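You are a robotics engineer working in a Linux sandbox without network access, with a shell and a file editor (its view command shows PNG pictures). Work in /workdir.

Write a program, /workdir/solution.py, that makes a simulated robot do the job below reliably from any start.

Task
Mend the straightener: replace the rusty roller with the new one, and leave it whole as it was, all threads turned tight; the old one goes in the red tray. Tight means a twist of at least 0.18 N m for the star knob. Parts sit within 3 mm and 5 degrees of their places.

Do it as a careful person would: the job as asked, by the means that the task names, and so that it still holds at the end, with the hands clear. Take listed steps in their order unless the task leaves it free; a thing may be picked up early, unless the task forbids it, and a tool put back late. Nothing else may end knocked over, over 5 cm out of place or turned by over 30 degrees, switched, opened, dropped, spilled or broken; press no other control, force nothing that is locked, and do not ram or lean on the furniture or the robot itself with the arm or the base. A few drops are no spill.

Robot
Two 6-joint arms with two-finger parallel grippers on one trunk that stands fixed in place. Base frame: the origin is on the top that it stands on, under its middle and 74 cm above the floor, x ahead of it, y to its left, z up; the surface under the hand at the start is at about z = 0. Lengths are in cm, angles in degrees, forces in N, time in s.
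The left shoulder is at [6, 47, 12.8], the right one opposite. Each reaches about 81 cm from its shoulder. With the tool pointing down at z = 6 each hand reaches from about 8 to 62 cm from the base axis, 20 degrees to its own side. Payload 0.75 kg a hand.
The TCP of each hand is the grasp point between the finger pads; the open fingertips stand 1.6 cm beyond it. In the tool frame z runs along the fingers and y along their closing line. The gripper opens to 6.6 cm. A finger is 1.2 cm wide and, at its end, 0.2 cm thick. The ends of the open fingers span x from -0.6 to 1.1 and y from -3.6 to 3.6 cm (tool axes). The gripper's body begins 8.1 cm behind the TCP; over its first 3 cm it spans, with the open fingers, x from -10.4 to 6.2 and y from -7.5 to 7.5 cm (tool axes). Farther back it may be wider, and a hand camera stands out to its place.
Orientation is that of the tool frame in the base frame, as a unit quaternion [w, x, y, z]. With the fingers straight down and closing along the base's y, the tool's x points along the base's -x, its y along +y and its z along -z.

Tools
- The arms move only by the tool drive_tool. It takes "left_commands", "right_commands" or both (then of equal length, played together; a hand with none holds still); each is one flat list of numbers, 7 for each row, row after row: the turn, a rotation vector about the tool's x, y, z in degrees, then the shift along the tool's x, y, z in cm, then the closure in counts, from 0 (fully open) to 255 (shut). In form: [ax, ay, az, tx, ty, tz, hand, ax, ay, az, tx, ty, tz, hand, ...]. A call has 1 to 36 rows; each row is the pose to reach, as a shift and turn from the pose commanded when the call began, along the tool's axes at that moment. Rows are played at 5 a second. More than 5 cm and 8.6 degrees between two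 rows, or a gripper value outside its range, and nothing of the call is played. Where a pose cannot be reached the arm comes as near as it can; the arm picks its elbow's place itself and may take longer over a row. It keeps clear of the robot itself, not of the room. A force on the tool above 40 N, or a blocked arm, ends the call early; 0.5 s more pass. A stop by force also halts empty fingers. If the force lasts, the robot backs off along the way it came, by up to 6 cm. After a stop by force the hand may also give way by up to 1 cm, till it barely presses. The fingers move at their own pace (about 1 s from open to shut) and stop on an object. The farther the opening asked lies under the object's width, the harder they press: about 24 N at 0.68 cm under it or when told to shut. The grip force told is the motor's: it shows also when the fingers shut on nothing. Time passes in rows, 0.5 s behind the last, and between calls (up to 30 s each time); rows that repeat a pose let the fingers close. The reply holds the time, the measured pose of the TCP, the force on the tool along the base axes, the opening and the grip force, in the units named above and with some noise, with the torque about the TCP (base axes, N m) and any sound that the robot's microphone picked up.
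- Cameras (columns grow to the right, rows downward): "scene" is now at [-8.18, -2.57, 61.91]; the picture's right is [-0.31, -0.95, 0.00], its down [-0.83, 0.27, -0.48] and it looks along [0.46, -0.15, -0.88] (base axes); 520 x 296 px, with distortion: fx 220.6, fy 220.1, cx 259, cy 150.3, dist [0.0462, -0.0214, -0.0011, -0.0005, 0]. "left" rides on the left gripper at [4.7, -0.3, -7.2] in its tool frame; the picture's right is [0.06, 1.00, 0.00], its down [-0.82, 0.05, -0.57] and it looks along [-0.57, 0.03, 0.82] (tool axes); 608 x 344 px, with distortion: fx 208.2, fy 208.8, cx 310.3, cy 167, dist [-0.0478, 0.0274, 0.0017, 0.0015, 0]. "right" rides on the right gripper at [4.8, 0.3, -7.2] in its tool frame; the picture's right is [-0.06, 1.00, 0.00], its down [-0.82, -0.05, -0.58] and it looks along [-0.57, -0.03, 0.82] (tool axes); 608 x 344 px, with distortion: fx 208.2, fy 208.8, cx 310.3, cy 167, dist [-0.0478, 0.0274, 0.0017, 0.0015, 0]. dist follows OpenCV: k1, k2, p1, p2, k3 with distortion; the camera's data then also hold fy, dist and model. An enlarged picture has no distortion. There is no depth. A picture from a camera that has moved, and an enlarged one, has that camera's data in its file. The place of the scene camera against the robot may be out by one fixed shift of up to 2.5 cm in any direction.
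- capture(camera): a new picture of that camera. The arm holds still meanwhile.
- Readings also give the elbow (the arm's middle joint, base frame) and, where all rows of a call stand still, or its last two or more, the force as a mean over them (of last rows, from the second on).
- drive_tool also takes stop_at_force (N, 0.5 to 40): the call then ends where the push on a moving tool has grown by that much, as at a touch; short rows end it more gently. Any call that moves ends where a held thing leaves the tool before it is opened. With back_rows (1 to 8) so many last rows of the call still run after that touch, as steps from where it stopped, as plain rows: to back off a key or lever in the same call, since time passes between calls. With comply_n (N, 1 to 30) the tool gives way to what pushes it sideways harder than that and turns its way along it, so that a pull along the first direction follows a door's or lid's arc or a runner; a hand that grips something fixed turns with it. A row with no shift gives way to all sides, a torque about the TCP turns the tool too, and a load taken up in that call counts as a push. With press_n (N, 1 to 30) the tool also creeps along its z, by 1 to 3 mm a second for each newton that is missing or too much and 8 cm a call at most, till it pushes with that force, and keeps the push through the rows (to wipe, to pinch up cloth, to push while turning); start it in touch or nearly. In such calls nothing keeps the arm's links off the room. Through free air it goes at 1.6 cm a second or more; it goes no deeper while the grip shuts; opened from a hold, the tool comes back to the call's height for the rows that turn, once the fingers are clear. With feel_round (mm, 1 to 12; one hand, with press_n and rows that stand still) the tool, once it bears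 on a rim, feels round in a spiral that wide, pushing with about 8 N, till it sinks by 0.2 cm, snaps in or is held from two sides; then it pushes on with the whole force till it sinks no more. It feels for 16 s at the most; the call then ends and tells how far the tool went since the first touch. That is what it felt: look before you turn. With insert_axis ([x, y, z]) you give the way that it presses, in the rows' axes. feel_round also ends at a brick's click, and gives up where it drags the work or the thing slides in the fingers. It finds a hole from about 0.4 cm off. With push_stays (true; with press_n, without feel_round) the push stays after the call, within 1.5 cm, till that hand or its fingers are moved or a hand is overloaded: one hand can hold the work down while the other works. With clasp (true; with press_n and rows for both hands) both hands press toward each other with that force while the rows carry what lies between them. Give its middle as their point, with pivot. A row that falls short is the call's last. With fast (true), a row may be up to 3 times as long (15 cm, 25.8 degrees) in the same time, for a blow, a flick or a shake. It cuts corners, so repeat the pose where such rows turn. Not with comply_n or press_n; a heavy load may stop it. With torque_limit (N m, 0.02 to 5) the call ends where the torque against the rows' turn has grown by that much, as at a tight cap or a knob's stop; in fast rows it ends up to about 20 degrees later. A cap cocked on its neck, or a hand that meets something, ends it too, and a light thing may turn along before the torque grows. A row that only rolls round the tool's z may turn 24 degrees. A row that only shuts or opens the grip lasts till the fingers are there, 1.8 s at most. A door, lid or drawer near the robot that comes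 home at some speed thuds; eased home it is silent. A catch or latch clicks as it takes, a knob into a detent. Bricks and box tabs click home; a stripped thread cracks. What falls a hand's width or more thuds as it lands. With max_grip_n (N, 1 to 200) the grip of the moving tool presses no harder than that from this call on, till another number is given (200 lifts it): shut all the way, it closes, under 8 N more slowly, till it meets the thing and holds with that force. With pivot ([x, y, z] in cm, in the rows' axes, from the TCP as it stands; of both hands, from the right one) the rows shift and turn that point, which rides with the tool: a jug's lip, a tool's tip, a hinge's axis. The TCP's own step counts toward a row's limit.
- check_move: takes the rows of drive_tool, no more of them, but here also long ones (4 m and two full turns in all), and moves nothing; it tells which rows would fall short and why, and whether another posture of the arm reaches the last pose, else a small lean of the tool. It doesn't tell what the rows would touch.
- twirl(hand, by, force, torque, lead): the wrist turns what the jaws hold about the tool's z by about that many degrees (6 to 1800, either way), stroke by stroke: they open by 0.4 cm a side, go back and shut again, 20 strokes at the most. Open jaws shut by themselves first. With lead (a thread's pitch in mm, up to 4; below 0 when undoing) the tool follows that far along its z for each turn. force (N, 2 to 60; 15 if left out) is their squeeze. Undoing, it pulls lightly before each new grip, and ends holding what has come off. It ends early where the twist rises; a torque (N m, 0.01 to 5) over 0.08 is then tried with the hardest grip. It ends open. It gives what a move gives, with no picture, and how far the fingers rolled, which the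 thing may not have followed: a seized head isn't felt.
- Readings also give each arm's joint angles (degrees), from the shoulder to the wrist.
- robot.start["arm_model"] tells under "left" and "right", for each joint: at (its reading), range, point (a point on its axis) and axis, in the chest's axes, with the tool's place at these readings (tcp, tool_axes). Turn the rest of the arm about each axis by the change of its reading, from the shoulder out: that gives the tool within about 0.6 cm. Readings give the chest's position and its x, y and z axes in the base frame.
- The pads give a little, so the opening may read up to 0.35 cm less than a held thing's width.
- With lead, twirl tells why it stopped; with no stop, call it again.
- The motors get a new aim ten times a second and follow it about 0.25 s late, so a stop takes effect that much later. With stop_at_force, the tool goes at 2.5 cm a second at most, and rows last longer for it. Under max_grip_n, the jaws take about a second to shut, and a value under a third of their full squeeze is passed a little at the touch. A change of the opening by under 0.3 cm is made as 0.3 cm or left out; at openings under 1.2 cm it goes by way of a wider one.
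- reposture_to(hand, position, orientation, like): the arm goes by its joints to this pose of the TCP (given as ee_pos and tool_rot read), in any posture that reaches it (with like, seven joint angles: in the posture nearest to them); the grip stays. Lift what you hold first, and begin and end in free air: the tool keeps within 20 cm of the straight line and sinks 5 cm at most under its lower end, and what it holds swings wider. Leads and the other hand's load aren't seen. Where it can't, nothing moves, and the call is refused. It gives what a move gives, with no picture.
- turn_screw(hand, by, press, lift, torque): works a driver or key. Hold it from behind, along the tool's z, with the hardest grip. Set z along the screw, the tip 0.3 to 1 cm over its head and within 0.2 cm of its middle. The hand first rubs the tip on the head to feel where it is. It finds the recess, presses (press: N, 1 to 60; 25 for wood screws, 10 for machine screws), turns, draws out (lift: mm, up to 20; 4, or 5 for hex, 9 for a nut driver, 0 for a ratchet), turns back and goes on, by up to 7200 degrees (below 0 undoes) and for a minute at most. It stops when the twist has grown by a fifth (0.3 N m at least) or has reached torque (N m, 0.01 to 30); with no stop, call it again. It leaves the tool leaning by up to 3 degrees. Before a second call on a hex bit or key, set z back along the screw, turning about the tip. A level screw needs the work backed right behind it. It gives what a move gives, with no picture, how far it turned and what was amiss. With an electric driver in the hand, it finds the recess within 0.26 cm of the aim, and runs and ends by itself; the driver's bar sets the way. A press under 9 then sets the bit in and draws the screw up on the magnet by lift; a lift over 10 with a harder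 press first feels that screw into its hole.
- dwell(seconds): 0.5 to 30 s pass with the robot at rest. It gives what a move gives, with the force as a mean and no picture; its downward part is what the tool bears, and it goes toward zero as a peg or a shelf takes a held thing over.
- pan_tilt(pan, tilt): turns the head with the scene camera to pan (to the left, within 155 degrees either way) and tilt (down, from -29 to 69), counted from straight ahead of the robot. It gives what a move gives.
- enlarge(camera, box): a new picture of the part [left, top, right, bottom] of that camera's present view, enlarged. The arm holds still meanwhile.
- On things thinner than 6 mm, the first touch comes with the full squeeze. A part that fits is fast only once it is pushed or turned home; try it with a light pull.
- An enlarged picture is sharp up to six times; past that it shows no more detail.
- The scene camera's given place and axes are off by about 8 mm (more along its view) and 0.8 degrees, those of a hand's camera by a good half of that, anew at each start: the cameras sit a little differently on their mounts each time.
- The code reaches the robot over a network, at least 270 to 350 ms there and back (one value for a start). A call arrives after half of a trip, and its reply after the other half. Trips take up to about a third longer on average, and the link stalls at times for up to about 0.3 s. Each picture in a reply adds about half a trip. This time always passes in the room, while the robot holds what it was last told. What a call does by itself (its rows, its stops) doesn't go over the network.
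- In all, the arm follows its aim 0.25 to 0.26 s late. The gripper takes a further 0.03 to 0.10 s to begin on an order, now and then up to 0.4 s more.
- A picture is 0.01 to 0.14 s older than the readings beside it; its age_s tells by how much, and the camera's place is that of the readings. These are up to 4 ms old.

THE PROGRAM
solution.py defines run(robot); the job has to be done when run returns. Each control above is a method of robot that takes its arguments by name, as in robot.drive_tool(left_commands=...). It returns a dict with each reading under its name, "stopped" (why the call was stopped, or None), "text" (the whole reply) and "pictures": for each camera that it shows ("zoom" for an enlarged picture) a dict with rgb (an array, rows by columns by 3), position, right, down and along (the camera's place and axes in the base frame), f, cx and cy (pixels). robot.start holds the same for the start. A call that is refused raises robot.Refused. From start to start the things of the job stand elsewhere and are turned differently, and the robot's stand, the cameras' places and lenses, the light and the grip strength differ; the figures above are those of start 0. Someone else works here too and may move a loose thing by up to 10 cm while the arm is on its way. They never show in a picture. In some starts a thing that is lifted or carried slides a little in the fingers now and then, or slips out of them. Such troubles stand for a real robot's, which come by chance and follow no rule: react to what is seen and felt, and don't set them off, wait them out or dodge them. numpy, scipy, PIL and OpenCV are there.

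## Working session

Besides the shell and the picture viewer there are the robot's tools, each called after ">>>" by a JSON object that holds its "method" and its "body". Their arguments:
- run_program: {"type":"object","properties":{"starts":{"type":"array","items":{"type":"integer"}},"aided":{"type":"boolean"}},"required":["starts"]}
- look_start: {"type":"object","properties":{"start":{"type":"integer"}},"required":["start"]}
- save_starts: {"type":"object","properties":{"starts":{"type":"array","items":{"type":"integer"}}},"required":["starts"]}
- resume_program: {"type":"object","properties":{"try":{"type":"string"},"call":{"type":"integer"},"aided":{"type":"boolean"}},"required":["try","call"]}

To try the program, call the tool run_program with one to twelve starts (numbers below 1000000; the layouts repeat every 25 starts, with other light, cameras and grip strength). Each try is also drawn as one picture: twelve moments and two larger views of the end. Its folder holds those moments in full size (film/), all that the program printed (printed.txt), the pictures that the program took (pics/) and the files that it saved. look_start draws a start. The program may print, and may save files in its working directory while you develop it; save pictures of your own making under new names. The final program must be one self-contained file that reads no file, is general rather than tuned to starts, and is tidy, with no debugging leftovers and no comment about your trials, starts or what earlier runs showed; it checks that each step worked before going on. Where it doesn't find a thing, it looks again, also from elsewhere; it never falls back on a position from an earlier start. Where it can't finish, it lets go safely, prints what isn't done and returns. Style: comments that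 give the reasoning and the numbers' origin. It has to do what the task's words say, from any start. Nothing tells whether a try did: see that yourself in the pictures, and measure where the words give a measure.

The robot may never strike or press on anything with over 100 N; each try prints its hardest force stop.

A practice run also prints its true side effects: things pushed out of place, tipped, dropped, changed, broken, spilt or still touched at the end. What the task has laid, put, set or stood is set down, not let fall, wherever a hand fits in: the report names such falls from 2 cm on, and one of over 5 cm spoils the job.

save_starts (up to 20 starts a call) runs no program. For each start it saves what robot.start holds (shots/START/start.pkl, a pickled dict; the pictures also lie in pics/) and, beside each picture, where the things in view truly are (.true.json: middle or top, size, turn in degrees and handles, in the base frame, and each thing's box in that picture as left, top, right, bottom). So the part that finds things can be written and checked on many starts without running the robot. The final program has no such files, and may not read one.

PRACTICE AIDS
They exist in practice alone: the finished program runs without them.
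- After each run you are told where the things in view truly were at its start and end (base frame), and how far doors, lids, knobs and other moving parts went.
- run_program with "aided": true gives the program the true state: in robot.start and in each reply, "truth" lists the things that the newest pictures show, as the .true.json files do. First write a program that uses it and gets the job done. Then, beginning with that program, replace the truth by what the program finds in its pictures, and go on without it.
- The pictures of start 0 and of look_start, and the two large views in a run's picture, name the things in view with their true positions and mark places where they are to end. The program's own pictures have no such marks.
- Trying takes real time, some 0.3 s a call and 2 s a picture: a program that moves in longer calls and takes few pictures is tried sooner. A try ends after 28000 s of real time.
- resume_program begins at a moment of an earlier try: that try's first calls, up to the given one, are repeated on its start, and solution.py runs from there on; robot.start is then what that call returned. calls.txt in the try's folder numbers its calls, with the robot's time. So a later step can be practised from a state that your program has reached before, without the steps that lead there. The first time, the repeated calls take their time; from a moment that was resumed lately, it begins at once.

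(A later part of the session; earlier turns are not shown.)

```bash
cd /workdir && cat src/c_models.py src/d_arm.py
```

```text
# ---------------------------------------------------------------- the things
# All sizes were measured in enlarged pictures. The straightener's frame lies on the bench under
# its middle, with x toward the row of two rollers and the studs; a loose thing's frame lies in the
# middle of its underside.

AXLES = [(-1.9, 0.0), (-1.9, -7.2), (-1.9, 7.2), (1.9, -3.6), (1.9, 3.6)]
STUDS = [(1.9, -12.5), (1.9, 12.5)]
BASE_TOP, ROLLER_SEAT, COLLAR_SEAT, PLATE_SEAT, KNOB_SEAT = 2.0, 2.4, 4.4, 5.5, 6.1
AXLE_TOP, STUD_TOP = 6.05, 6.9
TRAY_FLOOR = 0.4
PLATE_OUTLINE = [(-2.9, -8.4), (0.5, -13.9), (3.1, -13.9), (3.1, 13.9), (0.5, 13.9), (-2.9, 8.4)]


def circle(centre, radius, count):
    """Places and outward normals round a circle."""
    angles = (np.arange(count) + 0.5) * 2 * np.pi / count
    normals = np.c_[np.cos(angles), np.sin(angles)]
    return centre + radius * normals, normals


def polygon(corners, step=0.3, gap=0.2):
    """Places and outward normals along an anticlockwise polygon, clear of its corners."""
    places, normals = [], []
    for start, end in zip(np.array(corners), np.roll(corners, -1, 0)):
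        side = length(end - start)
        way = (end - start) / side
        for distance in np.linspace(gap, side - gap, max(2, int(side / step))):
            places.append(start + distance * way)
            normals.append((way[1], -way[0]))
    return np.array(places), np.array(normals)


def rectangle(centre, half_x, half_y):
    return np.array([(-1, -1), (1, -1), (1, 1), (-1, 1)]) * (half_x, half_y) + centre


def cylinder(centre, radius, foot, top):
    return prism(circle(centre, radius + 0.08, 14)[0], foot, top)


def ring(centre, radius, height, sign, owner, count=48):
    """A circle on a level face that is lighter (sign 1) or darker (-1) inside."""
    return Edge(*circle(centre, radius, count), [(0, height)], "light", sign, owner)


def spots(radius, height):
    """Points round a circle on a level face, at which to take its colour."""
    return np.c_[circle((0, 0), radius, 16)[0], np.full(16, height)]


def roller_model(rusty):
    """A roller shows its rim, both edges of the bearing's black seal, and its bore."""
    rim = (Edge(*circle((0, 0), 2.0, 48), [(0, 0.05), (0, 1.95)], "green", -1, "body") if rusty
           else ring((0, 0), 1.985, 2, 1, "body"))
    seal_and_bore = [ring((0, 0), radius, 2, sign, "body") for radius, sign in ((1.247, -1), (0.845, 1), (0.628, -1))]
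    return Model([rim] + seal_and_bore, [("body", cylinder((0, 0), 2.0, 0, 2))],
                 Tint(spots(1.6, 2), "green", *((-2, -0.45) if rusty else (-0.3, 0.3))))


def collar_model():
    return Model([ring((0, 0), 1.02, 0.98, 1, "body"), ring((0, 0), 0.635, 1, -1, "body"),
                  Edge(*circle((0, 0), 1.03, 24), [(0, 0.03), (0, 0.97)], "yellow", 1, "body")],
                 [("body", cylinder((0, 0), 1.03, 0, 1))], Tint(spots(0.8, 1), "yellow", 0.3, 2))


def knob_model():
    angles = (np.arange(72) + 0.5) * 2 * np.pi / 72
    radius, slope = 1.665 + 0.135 * np.cos(6 * angles), -0.81 * np.sin(6 * angles)  # six lobes
    out, along = np.c_[np.cos(angles), np.sin(angles)], np.c_[-np.sin(angles), np.cos(angles)]
    normals = (radius[:, None] * out - slope[:, None] * along) / np.hypot(radius, slope)[:, None]
    return Model([Edge(radius[:, None] * out, normals, [(0, 0.9), (0, 2.1)], "light", -1, "body"),
                  ring((0, 0), 0.5, 2.1, -1, "body", 30)],
                 [("body", cylinder((0, 0), 1.8, 0, 2.1))], Tint(spots(1.1, 2.1), "warm", -0.3, 0.3))


def plate_model(foot=0.0):
    top = foot + 0.6
    edges = [Edge(*polygon(PLATE_OUTLINE, 0.6), [(0, foot), (0, top)], "yellow", 1, "plate"),
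             Edge(*polygon(PLATE_OUTLINE), [(0, foot), (0, top)], "light", 1, "plate"),
             Edge(*polygon(rectangle((0, 0), 0.7, 2.5), gap=0.4),
                  [(0, top), (0, top + 1.8), (-0.2, top + 2)], "light", -1, "handle")]
    edges += [ring(axle, 0.565, top, -1, "plate", 20) for axle in AXLES]
    edges += [ring(stud, 0.507, top, -1, "plate", 20) for stud in STUDS]
    return Model(edges, [("plate", prism(np.array(PLATE_OUTLINE) * (1.03, 1.01), foot, top - 0.01)),
                         ("handle", prism(rectangle((0, 0), 0.8, 2.6), top, top + 2))],
                 Tint([(2.6, y, top) for y in range(-11, 12)], "yellow", 0.3, 2))


@cache
def straightener_model(plate=True, open_axle=None):
    """The straightener less its knobs, with or without the plate, and with open_axle left bare."""
    edges = [Edge(*polygon(rectangle((0, 0), 5, 17)), [(0, 0), (0, 1.85), (-0.15, BASE_TOP)], "green", 1, "base")]
    solids = [("base", prism(rectangle((0, 0), 5, 17), 0, BASE_TOP - 0.05))]
    for end in (-1, 1):
        solids.append(("guide", prism(rectangle((0, 15.5 * end), 1.3, 0.65), BASE_TOP, 4.8)))
        for side in (-1, 1):
            bolt = circle((3.5 * side, 15.5 * end), 0.7, 6)[0]
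            edges.append(Edge(*polygon(bolt), [(0, BASE_TOP), (0, 2.5)], "green", -1, None))
    for stud in STUDS:
        solids.append((("post", stud), cylinder(stud, 0.9, BASE_TOP, PLATE_SEAT - 0.01)))
        solids.append((("stud", stud), cylinder(stud, 0.35, PLATE_SEAT, STUD_TOP - 0.01)))
        edges += [ring(stud, 0.888, PLATE_SEAT, 1, None, 24), ring(stud, 0.282, STUD_TOP, 1, None, 16)]
    for axle in AXLES:
        solids.append((("axle", axle), cylinder(axle, 0.45, BASE_TOP, AXLE_TOP - 0.01)))
        edges.append(ring(axle, 0.38, AXLE_TOP, 1, "plate", 20))
        if axle != open_axle:
            solids.append((("roller", axle), cylinder(axle, 2.0, ROLLER_SEAT, COLLAR_SEAT - 0.01)))
            solids.append((("collar", axle), cylinder(axle, 1.0, COLLAR_SEAT, 5.39)))
            edges.append(ring(axle, 1.247, COLLAR_SEAT, -1, None, 36))
            if not plate:
                edges += [ring(axle, 1.985, COLLAR_SEAT, 1, None), ring(axle, 0.635, 5.4, -1, None, 20)]
    if plate:
        bridge = plate_model(PLATE_SEAT)
        edges, solids = edges + bridge.edges, solids + bridge.solids
    return Model(edges, solids, Tint([(-4.5, y, BASE_TOP) for y in range(-14, 15)], "green", 0.1, 2))


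def tray_model():
    walls = [prism(rectangle(centre, half_x, half_y), 0, 3.5) for centre, half_x, half_y in
             (((5.25, 0), 0.25, 6.5), ((-5.25, 0), 0.25, 6.5), ((0, 6.25), 5.5, 0.25), ((0, -6.25), 5.5, 0.25))]
    return Model([Edge(*polygon(rectangle((0, 0), 5.5, 6.5)), [(0, 0), (0, 3.5)], "green", -1, "wall")],
                 [("wall", wall) for wall in walls], Tint(spots(4, TRAY_FLOOR), "green", -3, -1.0))


def leaflet_model():
    """A folded card that stands like a roof, 42 wide, 19.3 deep and 26.5 high, printed toward -x.
    It is greyer than the wood along its foot and up the sides of its front."""
    edges = [Edge(np.array([(-9.65, y) for y in range(-20, 21, 2)]), np.tile((-1.0, 0.0), (21, 1)),
                  [(0, 0)], "warm", -1, "card")]
    face = []
    for height in range(1, 12):
        x = -9.65 * (1 - height / 26.5)
        edges.append(Edge(np.array([(x, -21), (x, 21)]), np.array([(0, -1.0), (0, 1.0)]),
                          [(0, height)], "warm", -1, "card"))
        face += [(x, y, height) for y in range(-18, 19, 6)]
    corners = [(x, y, 0) for x, y in rectangle((0, 0), 9.65, 21)] + [(0, -21, 26.5), (0, 21, 26.5)]
    return Model(edges, [("card", Solid(corners))], Tint(face, "warm", -0.2, 0.31))


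def stand_model(shoulders):
    """The head's mast, which leans back, and the feet of the arms; all stand on the bench."""
    mast = Solid([(x, y, z) for z in (0, 42) for x, y in circle((-0.24 * z, 0), 3.3, 8)[0]])
    solids = [cylinder((0, 0), 5.2, 0, 6), mast]
    for x, y, _ in shoulders:
        solids += [cylinder((x, y), 10.6, 0, 1.2), cylinder((x, y), 6.4, 0, 17),
                   prism(rectangle((x - 13, y), 6.5, 5.0), 0, 9)]
    return Model([], [("stand", solid) for solid in solids])


def filled_box(low, high, step):
    axes = [np.linspace(a, b, int(np.ceil((b - a) / step)) + 1) for a, b in zip(low, high)]
    return np.stack(np.meshgrid(*axes), -1).reshape(-1, 3)


# The hand behind its fingers is a cross: the rail, the motor, the camera, and the wrist above them.
HAND_BODY = np.vstack([filled_box((-3.5, -7.5, -11.5), (3.0, 7.5, -8.1), 3),
                       filled_box((-10.4, -3.3, -14), (-4.5, 3.3, -8.1), 3),
                       filled_box((3.5, -2.2, -10), (6.5, 2.2, -6.2), 3),
                       filled_box((-4, -4, -24), (4, 4, -14), 4)])


class Fingers(Model):
    """The two fingers at an opening, in the tool's frame, as triangulated from the hand cameras."""

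    # Corners of one finger as (x, y beyond half the opening, z): the inner and outer corner of
    # its end on the camera's side, the far corner, and points up the two long edges that show.
    NEAR, OUTER, FAR = (0.9, 0.007, 1.6), (0.9, 0.162, 1.6), (-0.087, -0.007, 1.565)
    BACK, SPINE = (1.627, 1.747, -2.0), (-1.378, 0.356, -2.0)
    BLADE = Solid([NEAR, OUTER, FAR, (2.5, 3.7, -6.4), (2.5, 0.5, -6.4), (-3, 0.7, -6.4), (-3, 3.7, -6.4)], 0.12)
    ROOT = prism(rectangle((-1.0, 5.0), 3.5, 4.7), -9, -3.7)

    def __init__(self, opening):
        super().__init__([], [])
        self.half = np.array([0, opening / 2, 0])

    def hides(self, frame, points, skip=None):
        hidden = np.zeros(len(points), bool)
        for side in (-1, 1):
            finger = frame @ np.diag([1.0, side, 1.0, 1.0]) @ pose(self.half)
            hidden |= self.BLADE.hides(finger, points) | self.ROOT.hides(finger, points)
        return hidden

    def points(self):
        """Points all over both blades, which widen from the ends at the rates of the corners above."""
        blade = np.array([(x, y, 1.6 - up) for up in np.arange(0, 9, 0.8)
                          for x in np.linspace(-0.1 - 0.36 * up, 0.9 + 0.2 * up, 3)
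                          for y in (0.05 * up, 0.16 + 0.44 * up)]) + self.half
        return np.vstack([blade, blade * (1, -1, 1)])

    def marks(self, frame):
        for side in (-1, 1):
            for start, end, count, outward in ((self.OUTER, self.BACK, 25, (1, 0, 0.5)),
                                               (self.NEAR, self.FAR, 10, (0, -1, 0)),
                                               (self.FAR, self.SPINE, 25, (0, -1, 0))):
                way = np.subtract(end, start)
                points = start + np.linspace(0.08, 0.92, count)[:, None] * way + self.half
                yield (*(np.broadcast_to(v, points.shape) * (1, side, 1) for v in (points, way, outward)),
                       "light", -1)


# ---------------------------------------------------------------- cameras and arms

class Link:
    """Passes calls to the robot and keeps the newest readings."""

    def __init__(self, robot):
        self.robot, self.readings = robot, robot.start

    def call(self, name, **arguments):
        reply = getattr(self.robot, name)(**arguments)
        if "left_ee_pos" in reply:
            self.readings = reply
        return reply


class Eye:
    """One of the cameras; camera() tells its true place, as well as it is known."""

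    def __init__(self, link, name):
        self.link, self.name = link, name
        self.first_view = View(link.readings["pictures"][name])

    def look(self):
        return View(self.link.call("capture", camera=self.name)["pictures"][self.name])

    def look_at(self, point, radius):
        """An enlarged picture that takes in a ball around a point of the camera's frame."""
        wide = self.first_view
        half = wide.size * np.clip(radius / length(point) * wide.focal[1] / wide.size[1], 1 / 12, 0.45)
        middle = np.clip(wide.project(point), half, wide.size - half)
        box = [int(v) for v in (*(middle - half), *(middle + half))]
        return View(self.link.call("enlarge", camera=self.name, box=box)["pictures"]["zoom"])


class Head(Eye):
    """The scene camera."""

    def __init__(self, link):
        super().__init__(link, "scene")
        self.given, self.correction = self.first_view.given, np.eye(4)

    def camera(self):
        return self.correction @ self.given

    def learn(self, camera):
        self.correction = camera @ inverse(self.given)

    def turn(self, pan, tilt):
        self.link.call("pan_tilt", pan=pan, tilt=tilt)

    def look(self):
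        view = super().look()
        self.given = view.given
        return view

    def covers(self):
        return []


class Chain:
    """The kinematics of one arm."""

    JOINTS = [0, 1, 3, 4, 5, 6]  # the third of the seven joints that are read does not move

    def __init__(self, start, side):
        model = start["arm_model"][side]
        chest = pose(start["chest position"], nearest_rotation(start["chest axes"]))
        self.home, self.limits, points, axes = (np.array(model[key], float)[self.JOINTS]
                                                for key in ("at", "range", "point", "axis"))
        self.points = carry(chest, points)
        self.axes = axes @ chest[:3, :3].T / np.linalg.norm(axes, axis=1)[:, None]
        self.tool = chest @ pose(model["tcp"], nearest_rotation(model["tool_axes"]))
        self.shoulder = self.points[1]

    def forward(self, angles):
        """The tool's pose, and its turn and shift for a degree of each joint."""
        frame, axes, points = np.eye(4), [], []
        for point, axis, turn in zip(self.points, self.axes, rot(self.axes * (angles - self.home)[:, None])):
            axes.append(frame[:3, :3] @ axis)
            points.append(carry(frame, point))
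            frame = frame @ pose(point - turn @ point, turn)
        frame = frame @ self.tool
        return frame, np.c_[axes, np.radians(np.cross(axes, frame[:3, 3] - np.array(points)))].T

    def solve(self, goal, angles):
        """The joint angles near the given ones that put the tool at goal, or nearest to it."""
        for _ in range(25):
            frame, slopes = self.forward(angles)
            miss = np.r_[rot_vector(goal[:3, :3] @ frame[:3, :3].T), goal[:3, 3] - frame[:3, 3]]
            step = np.linalg.solve(slopes.T @ slopes + 1e-4 * np.eye(6), slopes.T @ miss)
            angles = angles + step * min(1, 15 / max(np.abs(step).max(), 1e-9))
            if np.abs(step).max() < 0.002:
                break
        return angles


class Arm(Eye):
    """One arm with its camera. Poses are true ones: the readings, corrected by what the camera saw."""

    # Friction lets a joint's command wander this far either way before the joint follows
    # (degrees, from slow sweeps to and fro; taken a little short so that no step overshoots).
    PLAY = np.array([0.22, 0.5, 0.55, 0.08, 0.22, 0.3])
    FULL_OPENING = 6.6

    def __init__(self, link, side):
        super().__init__(link, side)
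        self.chain = Chain(link.readings, side)
        self.rest = pointing_down(self.place_at(0, 28, 22), 0)  # ahead of its shoulder, beside the work
        self.closure = 0
        self.load = None  # the part in the fingers
        self.wound = np.zeros(6)  # how far each joint's command stands from the joint
        self.error_turn, self.error_shift = np.zeros(3), np.zeros(3)
        self.mount = inverse(self.read_tool()) @ self.first_view.given  # the camera in the tool's frame

    # ---- where it is

    def reading(self, name):
        return self.link.readings[f"{self.name}_{name}"]

    def read_tool(self):
        w, x, y, z = self.reading("tool_rot")
        return pose(self.reading("ee_pos"), Rotation.from_quat([x, y, z, w]).as_matrix())

    def twist(self):
        """The torque with which the wrist turns clockwise, seen from above; its friction included."""
        return -float(self.read_tool()[:3, 2] @ self.reading("wrist_torque"))

    def angles(self):
        return self.chain.solve(self.read_tool(), np.array(self.reading("joint angles"))[Chain.JOINTS])

    def outward(self, frame):
        """The bearing of a frame from this arm's shoulder."""
        return bearing(frame[:2, 3] - self.chain.shoulder[:2])

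    def span(self, frame):
        """The level distance of a frame from this arm's shoulder."""
        return length(frame[:2, 3] - self.chain.shoulder[:2])

    def place_at(self, outward, span, height):
        return np.r_[self.chain.shoulder[:2], height] + span * rot_z(outward)[:, 0]

    def corrected(self, tool, way=1):
        """A read pose made true, or with way -1 the reverse. The error stems from the joints,
        so it is kept in axes that swing round with the arm."""
        swing = rot_z(self.outward(tool))
        return pose(tool[:3, 3] + way * swing @ self.error_shift,
                    rot(way * swing @ self.error_turn) @ tool[:3, :3])

    def tool(self):
        return self.corrected(self.read_tool())

    def camera(self):
        return self.tool() @ self.mount

    def learn(self, camera):
        """Take in the true place of the camera, just measured."""
        true, read = camera @ inverse(self.mount), self.read_tool()
        swing = rot_z(self.outward(read))
        self.error_turn = swing.T @ rot_vector(true[:3, :3] @ read[:3, :3].T)
        self.error_shift = swing.T @ (true[:3, 3] - read[:3, 3])

    def reaches(self, goal):
        """Whether the arm takes this pose with its elbow and wrist well bent and no joint at a limit."""
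        goal, outward = self.corrected(goal, -1), self.outward(goal)
        way = np.sign(self.chain.axes[0, 2])  # the left arm's joints count the other way round
        angles = self.chain.solve(goal, np.array([way * outward, 10, 100, 0, 70, way * wrap(outward - heading_of(goal))]))
        low, high = self.chain.limits.T
        return (length(self.chain.forward(angles)[0][:3, 3] - goal[:3, 3]) < 0.05 and angles[2] > 48
                and angles[4] > 20 and (angles > low + 6).all() and (angles < high - 6).all())

    # ---- seeing

    def fingers(self):
        return Fingers(self.reading("grip_width")), inverse(self.mount)

    def covers(self):
        """What the hand puts in front of its own camera."""
        return [self.fingers()] + ([(self.load.model, inverse(self.mount) @ self.load.held)] if self.load else [])

    def calibrate(self):
        """Find how the camera sits on the hand from the open fingers; it is up to 1 cm off as given."""
        model, frame = self.fingers()
        freedom = [0.5] * 6
        wide = self.look()
        rough = fit_model([wide], model, frame, 9, freedom)
        fine = fit_model([wide, self.look_at(carry(rough.frame, (0, 0, 0.5)), 2.6)], model, rough.frame, 1.5, freedom)
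        if fine.share > 0.6:
            self.mount = inverse(fine.frame)
        return fine.share > 0.6

    # ---- moving

    def drive(self, rows, **options):
        """Play rows and tell whether they were stopped. A lost load is a mishap."""
        reply = self.link.call("drive_tool", **{f"{self.name}_commands": [float(v) for v in rows]}, **options)
        if reply["stopped"]:
            self.wound = np.zeros(6)
        if self.load and not self.holds(self.load):
            raise Mishap(f"the {self.load.name} slipped out of the fingers")
        return bool(reply["stopped"])

    def holds(self, part):
        return abs(self.reading("grip_width") - part.width) < 0.35

    def play(self, path, touching=False, **options):
        """Drive through a list of joint angles. Each command leads its joint by the joint's play,
        the way that it is going, so that the hand keeps to the path.

        In free air a joint that ends farther than that from its command has sagged, which is
        forgotten. When touching, the hand is pressing, and the next move has to undo that first.
        """
        while path:
            part, path = path[:36], path[36:]
            before = self.angles()
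            origin = inverse(self.chain.forward(before + self.wound)[0])
            wound, rows = self.wound, []
            for angles in part:
                wound = np.clip(wound + np.clip(8 * (angles - before), -1, 1) * self.PLAY * 2,
                                -self.PLAY, self.PLAY)
                row = origin @ self.chain.forward(angles + wound)[0]
                rows += [*rot_vector(row[:3, :3]), *row[:3, 3], self.closure]
                before = angles
            if self.drive(rows, **options):
                return False
            self.wound = before + wound - self.angles()
            if not touching:
                self.wound = np.clip(self.wound, -self.PLAY, self.PLAY)
        return True

    def between(self, start, goal, stride):
        """Poses from start to goal, slowing at the end. They swing round the shoulder, and the
        hand's heading stays within half a turn of the arm's, since the wrist rolls no farther."""
        first, last = (np.array([self.outward(frame), self.span(frame), frame[2, 3]]) for frame in (start, goal))
        yaw = last[0] - first[0] + wrap(heading_of(goal) - last[0]) - wrap(heading_of(start) - first[0])
        tilt = rot_vector(rot_z(-yaw) @ goal[:3, :3] @ start[:3, :3].T)
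        way = length((last - first) * (np.radians(max(first[1], last[1])), 1, 1))
        count = int(np.ceil(max(way / stride, (abs(yaw) + length(tilt)) / 6, 0.01)))  # rows may turn 8.6
        return [pose(self.place_at(*(first + share * (last - first))),
                     rot_z(share * yaw) @ rot(share * tilt) @ start[:3, :3])
                for share in [*np.arange(1, count) / count, 1 - 0.3 / count, 1]]

    def move(self, *goals, stride=3.0, **options):
        """Go through true poses, stride cm a row; tells whether the hand got there unstopped."""
        start, path = self.read_tool(), [self.angles()]
        for goal in goals:
            goal = self.corrected(goal, -1)
            for frame in self.between(start, goal, stride):
                path.append(self.chain.solve(frame, path[-1]))
            start = goal
        return self.play(path[1:], **options)

    def miss(self, goal, point=(0, 0, 0)):
        """The turn to goal, and the shift that takes a point of the tool's frame there."""
        tool = self.tool()
        return np.r_[rot_vector(goal[:3, :3] @ tool[:3, :3].T), carry(goal, point) - carry(tool, point)]

    def settle(self, goal, point=(0, 0, 0), across=0.05, height=0.12, tilt=0.6, yaw=3.0):
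        """Bring a point of the tool to its place in small steps, within the given tolerances.

        Shoulder and elbow stick most, so what can be done by the other joints is left to them.
        """
        allowed = np.array([tilt, tilt, yaw, across, across, height])
        reluctance = np.array([0.1, 1.0, 1.0, 0.1, 0.1, 0.1])
        for _ in range(10):
            miss = self.miss(goal, point)
            if (np.abs(miss) < allowed).all():
                return
            angles = self.angles()
            frame, slopes = self.chain.forward(angles)
            slopes[3:] += np.radians(np.cross(slopes[:3].T, frame[:3, :3] @ point)).T
            slopes /= allowed[:, None]
            step = np.linalg.solve(slopes.T @ slopes + np.diag(reluctance), slopes.T @ (miss / allowed))
            count = int(np.abs(step).max() / 1.5) + 1
            if not self.play([angles + step * (k + 1) / count for k in range(count)]):
                raise Mishap("the hand met something")

    def ease(self):
        """Stop pressing: command the pose that the arm has."""
        angles = self.angles()
        row = inverse(self.chain.forward(angles + self.wound)[0]) @ self.chain.forward(angles)[0]
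        self.drive([*rot_vector(row[:3, :3]), *row[:3, 3], self.closure])
        self.wound = np.clip(angles - self.angles(), -self.PLAY, self.PLAY)

    def set_opening(self, opening):
        """Have the fingers go to this opening during the next move."""
        self.closure = round(255 * (1 - opening / self.FULL_OPENING))

    def grip(self, opening, **options):
        """Open to a width, or with 0 shut on whatever is between the fingers."""
        self.load = None
        self.set_opening(opening)
        self.drive([0, 0, 0, 0, 0, 0, self.closure], **options)

    def roll(self, angle, rise=0.0, pace=22, **options):
        """Turn the hand about its own axis, anticlockwise seen from above; pace is degrees a row.
        Tells whether it was stopped."""
        count = int(np.ceil(abs(angle) / pace))
        self.wound[5] = 0
        return self.drive([value for k in range(1, count + 1)
                           for value in (0, 0, -angle * k / count, 0, 0, -rise * k / count, self.closure)], **options)
```

```bash
cd /workdir && cat src/e_bench.py src/f_sight.py
```

```text
# ---------------------------------------------------------------- the bench

class Thing:
    """Something that stands loose. place is its frame; yaws are the turns at which it looks
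    different; step is the cell size for searching it, and share how much of its outline must fit."""

    def __init__(self, name, model, yaws, step, share=0.5):
        self.name, self.model, self.yaws, self.step, self.share = name, model, yaws, step, share
        self.corners = np.vstack([solid.corners for _, solid in model.solids])
        self.radius = np.linalg.norm(self.corners[:, :2], axis=1).max()
        self.place = None


class Part(Thing):
    """A thing that is handled.

    The fingers take it so that the point pinch of the tool's frame lies on its axis at
    pinch_height; they then read width. seat is its frame in the straightener, and it comes off its
    pin when raised by travel. held is its frame in the tool's while it is carried.
    """

    def __init__(self, name, model, yaws, step, pinch, pinch_height, width, opening, headings=range(0, 360, 15)):
        super().__init__(name, model, yaws, step)
        self.pinch, self.pinch_height, self.headings = np.array(pinch), pinch_height, headings
        self.width, self.opening = width, opening
        self.seat, self.travel, self.held = None, 0.0, None

    def belongs(self, pin, height, pin_top):
        self.seat, self.travel = pose((*pin, height)), pin_top - height
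        return self

    def grasp(self, place, heading, slant=0):
        """The tool's pose for taking it; slant leans the hand about the fingers' closing line."""
        return (place @ pointing_down(self.pinch_height * UP, heading)
                @ pose(turn=rot([0, slant, 0])) @ pose(-self.pinch))


# The pads' middle lies 0.3 cm toward the camera from the TCP, and that is where parts are taken,
# but for the knobs, which have to be on the wrist's axis. The fingertips end 0.22 cm or more above
# what a part stands on.

def new_knob(name, stud):
    return Part(name, knob_model(), range(0, 60, 10), 0.2, (0, 0, 0.7), 1.5, 3.32, 4.8).belongs(stud, KNOB_SEAT, STUD_TOP)


def new_plate():
    return Part("bridge plate", plate_model(), range(0, 360, 4), 0.5, (0.35, 0, 0.7), 1.75, 1.36, 3.4,
                (90, 270)).belongs((0, 0), PLATE_SEAT, STUD_TOP)


def new_collar():
    return Part("collar", collar_model(), [0], 0.14, (0.3, 0, 1.2), 0.62, 1.99, 3.4)


def new_roller(name, rusty):
    return Part(name, roller_model(rusty), [0], 0.18, (0.3, 0, 0.7), 1.25, 3.95, 5.4)


class Bench:
    """What is known to stand where, and the room that this leaves for a hand."""

    def __init__(self, arms):
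        self.stand = stand_model([arm.chain.shoulder for arm in arms])
        self.straightener, self.open_axle = None, None
        self.leaflet = Thing("leaflet", leaflet_model(), range(-60, 61, 2), 0.7, 0.4)
        self.tray = Thing("red tray", tray_model(), range(-90, 90, 6), 0.5, 0.2)  # its label breaks the outline
        self.knobs = [new_knob(name, stud) for name, stud in zip(("first star knob", "second star knob"), STUDS)]
        self.plate, self.collar = new_plate(), new_collar()
        self.rusty, self.spare = new_roller("rusty roller", True), new_roller("new roller", False)
        self.things = [self.leaflet, self.tray, *self.knobs, self.plate, self.collar, self.rusty, self.spare]

    def shift(self, by):
        self.straightener = by @ self.straightener
        for thing in self.things:
            if thing.place is not None:
                thing.place = by @ thing.place

    def seat(self, part):
        return self.straightener @ part.seat

    def seated(self, part, slack=0.3):
        """Whether a part is on its pin and down. The task allows 0.3 cm and 5 degrees."""
        if part.place is None or part.seat is None:
            return False
        offset = inverse(self.seat(part)) @ part.place
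        return length(offset[:3, 3]) < slack and lean(offset) < 5 and (
            part is not self.plate or abs(bearing(offset[:3, 0])) < 5 and lean(offset) < 1.6)

    def in_tray(self, part):
        x, y, z = carry(inverse(self.tray.place), part.place[:3, 3])
        return abs(x) < 4.5 and abs(y) < 5.5 and z < 2.5

    def model(self, without=None):
        """The straightener as it now is. A seated plate counts to it, for its long, sharp edges."""
        return straightener_model(without is not self.plate and self.seated(self.plate), self.open_axle)

    def loose(self, without=None):
        """Models and frames of the things that the straightener's model does not cover."""
        return [(thing.model, thing.place) for thing in self.things
                if thing.place is not None and thing is not without
                and not (thing is self.plate and self.seated(thing))]

    def bodies(self, without=None):
        return [(self.model(without), self.straightener), (self.stand, np.eye(4))] + self.loose(without)

    def distance(self, points, without=None):
        return min(model.distance(frame, points) for model, frame in self.bodies(without))

    def room(self, tool, opening, load=None, without=None):
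        """The least gap around a hand. Fingers and load are placed by sight and may pass 0.7 cm
        closer than the body, whose shape is known only roughly."""
        body, tips = carry(tool, HAND_BODY), Fingers(opening).points()
        if load:
            outline = np.c_[load.model.edges[0].places, np.zeros(len(load.model.edges[0].places))]
            tips = np.vstack([tips, carry(load.held, np.vstack([load.corners, outline]))])
        return min(self.distance(body, without), self.distance(carry(tool, tips), without) + 0.7)

    def best_pose(self, arm, poses, opening, without, lift):
        """Of tool poses that the arm reaches, also when lifted, the one that is most upright,
        faces outward and has room; None if there is none."""
        def awkwardness(tool):
            return (180 - lean(tool)) / 6 + abs(wrap(heading_of(tool) - arm.outward(tool))) / 70

        best, lowest = None, np.inf
        for tool in sorted(poses, key=awkwardness):
            if awkwardness(tool) >= lowest:
                break
            room = min(self.room(frame, opening, None, without) for frame in (tool, raised(tool, lift)))
            cost = awkwardness(tool) + 2.5 * max(0, 3 - room)
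            if room > 0.3 and cost < lowest and arm.reaches(tool) and arm.reaches(raised(tool, lift)):
                best, lowest = tool, cost
        return best

    def route(self, arm, goal, opening):
        """Poses that lead to goal by a short way with room all along: an A* search through stops
        scattered over the arm's range. Near an end that lies close to something, less room will do."""
        start = arm.tool()
        line = arm.between(start, goal, 1.5)
        stops = [start, goal] + [raised(end, by) for end in (start, goal) for by in (2, 4, 7)]
        for along, swing, span, height, turn, spin in np.random.default_rng(0).random((400, 6)):
            outward = arm.outward(line[int(along * len(line))]) + 24 * swing - 12
            stops.append(pose(arm.place_at(outward, 15 + 40 * span, 6 + 20 * height),
                              rot_z(80 * spin - 40) @ line[int(turn * len(line))][:3, :3]))
        places, headings = np.array([stop[:3, 3] for stop in stops]), np.array([heading_of(stop) for stop in stops])
        ways = np.linalg.norm(places[:, None] - places, axis=2) + np.abs(wrap(headings[:, None] - headings)) / 6
        ends = [(end[:3, 3], self.room(end, opening, arm.load) - 0.3) for end in (start, goal)]
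        reached = cache(lambda k: k < 2 or arm.reaches(stops[k]))

        def clear(frame, room):
            return self.room(frame, opening, arm.load) > min(room, *(own + 0.25 * length(frame[:3, 3] - at) for at, own in ends))

        for room in (2.8, 2.0, 1.2, 0.5):
            queue, done = [(0, 0, [0])], set()
            while queue:
                _, way, path = heappop(queue)
                last = path[-1]
                if last in done or last and not (reached(last) and all(
                        clear(frame, room) for frame in reversed(arm.between(stops[path[-2]], stops[last], 1.5)))):
                    continue
                if last == 1:
                    return [stops[k] for k in path[1:]]
                done.add(last)
                for k in set(range(len(stops))) - done:
                    heappush(queue, (way + ways[last, k] + ways[k, 1], way + ways[last, k] + 3, path + [k]))
        raise Trouble(f"there is no way through for the {arm.name} hand")

    def free_places(self, arm, part):
        """Places where the part could stand on the bench within easy reach, the nearest first.

        The bench surely extends from the arms' feet to the leaflet. A gap of 3 cm around the part
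        lets the fingers in.
        """
        here = arm.tool() @ part.held
        turns = (0, -25, 25, -50, 50, -90, 90) if part is self.plate else (0,)
        places = [pose((x, y, 0), rot_z(bearing(here[:3, 0]) + turn))
                  for x in np.arange(-2, 41, 2) for y in np.arange(-56, 57, 2) for turn in turns]
        places.sort(key=lambda place: length(place[:2, 3] - here[:2, 3]) + length(rot_vector(place[:3, :3] @ here[:3, :3].T)) / 8)
        outline = np.c_[part.model.edges[0].places, np.full(len(part.model.edges[0].places), 0.5)]
        gap = 1.8 if part is self.plate else 3
        for place in places:
            points = carry(place, outline)
            if 20 < arm.span(place) < 48 and points[:, 0].min() > -5 and self.distance(points) > gap:
                yield place


# ---------------------------------------------------------------- finding things

class Sight:
    """Keeps the bench's record true to what the cameras show."""

    HEAD_POSES = [(0, 64), (-35, 60), (35, 60), (0, 40)]  # the first takes in all between the arms

    def __init__(self, bench, head):
        self.bench, self.head = bench, head

    def covers(self, eye, bodies):
        to_camera = inverse(eye.camera())
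        return eye.covers() + [(model, to_camera @ frame) for model, frame in bodies]

    def find_straightener(self):
        """Find the straightener with the scene camera, whose own place is then reckoned from it."""
        model, head = straightener_model(), self.head
        freedom = [0.6, 0.6, 3, 1.5, 1.5, 2]  # the camera is off by 0.8 degrees and up to 2.5 cm
        for pan, tilt in self.HEAD_POSES:
            head.turn(pan, tilt)
            view, camera = head.look(), head.camera()
            for guess in search(view, camera, model, np.array([20.0, 0, 0]), 36, range(0, 360, 4), 0.6):
                fit = fit_model([view], model, inverse(camera) @ guess, 2, freedom)
                if fit.share > 0.5 and model.has_colour(view, fit.frame):
                    fit = fit_model([view, head.look_at(fit.frame[:3, 3], 13)], model, fit.frame, 0.5, freedom)
                    seen = levelled(camera @ fit.frame)
                    self.bench.straightener = raised(seen, -seen[2, 3])
                    head.learn(self.bench.straightener @ inverse(fit.frame))
                    return view
        raise Trouble("the straightener is not to be seen")

    def orient(self, arm, view, without=None, afresh=False):
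        """Learn the arm's true pose from the straightener in its picture; tells whether it showed.

        From one pose to the next the readings' error changes by a degree and a few millimetres.
        Afresh it may be 6 degrees, and the scene camera's 2.5 cm come on top.
        """
        bench = self.bench
        model = bench.model(without)
        covers = self.covers(arm, bench.bodies(without)[1:] + ([(without.model, without.place)] if without else []))
        places, reach, freedom = [bench.straightener], 2.5, [1, 1, 1, 0.4, 0.4, 0.4]
        if afresh:
            yaws = bearing(bench.straightener[:3, 0]) + np.arange(-10, 11, 2)
            places += search(view, arm.camera(), model, bench.straightener[:3, 3], 7, yaws, 0.4, arm.covers())
            reach, freedom = 7, [3, 3, 3, 1.5, 1.5, 1.5]
        fit = max((fit_model([view], model, inverse(arm.camera()) @ place, reach, freedom,
                             pose(carry(inverse(place), arm.tool()[:3, 3])), covers) for place in places),
                  key=lambda fit: fit.count)
        if fit.count > 100 and fit.share > 0.52:
            arm.learn(bench.straightener @ inverse(fit.frame))
            return True
        return False

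    def recognises(self, eye, thing, view, fit, covers):
        """Whether a fit shows enough of the thing, in its colour, and not inside something else."""
        body = carry(eye.camera() @ fit.frame, thing.model.tint.points) - 0.3 * UP
        return (fit.share > thing.share and fit.count > 20 and thing.model.has_colour(view, fit.frame, covers)
                and self.bench.distance(body, thing) > -0.1)

    def guesses(self, eye, thing, view, covers, radius, heights):
        """Frames at which to try the thing: near its last known place, then all around. A wide
        search is repeated around each hit, where other edges of the thing may be on the skyline."""
        def near(centre, radius, count):
            return search(view, eye.camera(), thing.model, centre, radius, thing.yaws, thing.step, covers, count)

        if thing.place is None:
            centre, radius = self.bench.straightener[:2, 3], 45
        else:
            centre = thing.place[:2, 3]
            yield from near(thing.place[:3, 3], 1.2, 1)
        for height in heights:
            for rough in near(np.r_[centre, height], radius, 3):
                yield from near(rough[:3, 3], 6 * thing.step, 1)

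    def spot(self, eye, thing, view, radius=14, heights=(0,)):
        """Look for a thing in a picture and note its place; tells whether it was found."""
        covers = self.covers(eye, self.bench.bodies(thing))
        # From afar the size of a thing says little about its height, and its outline about its tilt.
        freedom = [0.3, 0.3, 4, 1, 1, 0.2] if eye is self.head else [3, 3, 4, 1, 1, 0.6]
        for guess in self.guesses(eye, thing, view, covers, radius, heights):
            guess = inverse(eye.camera()) @ guess
            reach = np.degrees(2.5 * thing.step / length(guess[:3, 3]))
            fit = fit_model([view], thing.model, guess, reach, freedom, covers=covers)
            if thing.radius < 3 and fit.share > 0.35 and thing.model.has_colour(view, fit.frame, covers):
                close = eye.look_at(carry(fit.frame, UP), thing.radius + 1)
                fit = fit_model([close], thing.model, fit.frame, reach / 2, freedom, covers=covers)
            if self.recognises(eye, thing, view, fit, covers):
                thing.place = eye.camera() @ fit.frame
                return True
        return False

    def inspect(self, arm, view=None):
        """Measure how the part sits in the fingers. It can slide and swing between the pads, but
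        they keep it centred and square across."""
        part = arm.load
        to_camera = inverse(arm.mount)
        if part.radius < 3:
            view = arm.look_at(carry(to_camera @ part.held, UP), part.radius + 0.9)
        view = view or arm.look()
        knob = part in self.bench.knobs  # a knob's lobes may stand anyhow
        best = None
        for slide in ((0, 0, 0), (0, 0, 0.5), (0.5, 0, 0), (-0.5, 0, 0), (0, 0, 1), (0, 0, -0.5)):
            for yaw in part.yaws if knob else [0]:
                held = pose(slide) @ turned(part.held, yaw)
                fit = fit_model([view], part.model, to_camera @ held, 4, [1, 8, 10 if knob else 2, 0.5, 0.2, 0.5],
                                inverse(held) @ pose(part.pinch), [arm.fingers()])
                if best is None or fit.count > best.count:
                    best = fit
            if best.share > 0.7:
                break
        if best.share < 0.45:
            return False
        part.held = arm.mount @ best.frame
        return True

    def find_rusty(self, eye, view):
        """With the plate off, note on which axle the rusty roller sits, with its collar."""
        bench = self.bench

        def rust(axle):
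            frame = inverse(eye.camera()) @ bench.straightener @ pose((*axle, ROLLER_SEAT))
            return bench.rusty.model.colour_share(view, frame, self.covers(eye, bench.bodies()))

        axle = max(AXLES, key=rust)
        if rust(axle) < 0.65:
            return False
        bench.open_axle = axle
        for part, height in ((bench.rusty, ROLLER_SEAT), (bench.spare, ROLLER_SEAT), (bench.collar, COLLAR_SEAT)):
            part.belongs(axle, height, AXLE_TOP)
        bench.rusty.place, bench.collar.place = bench.seat(bench.rusty), bench.seat(bench.collar)
        return True
```

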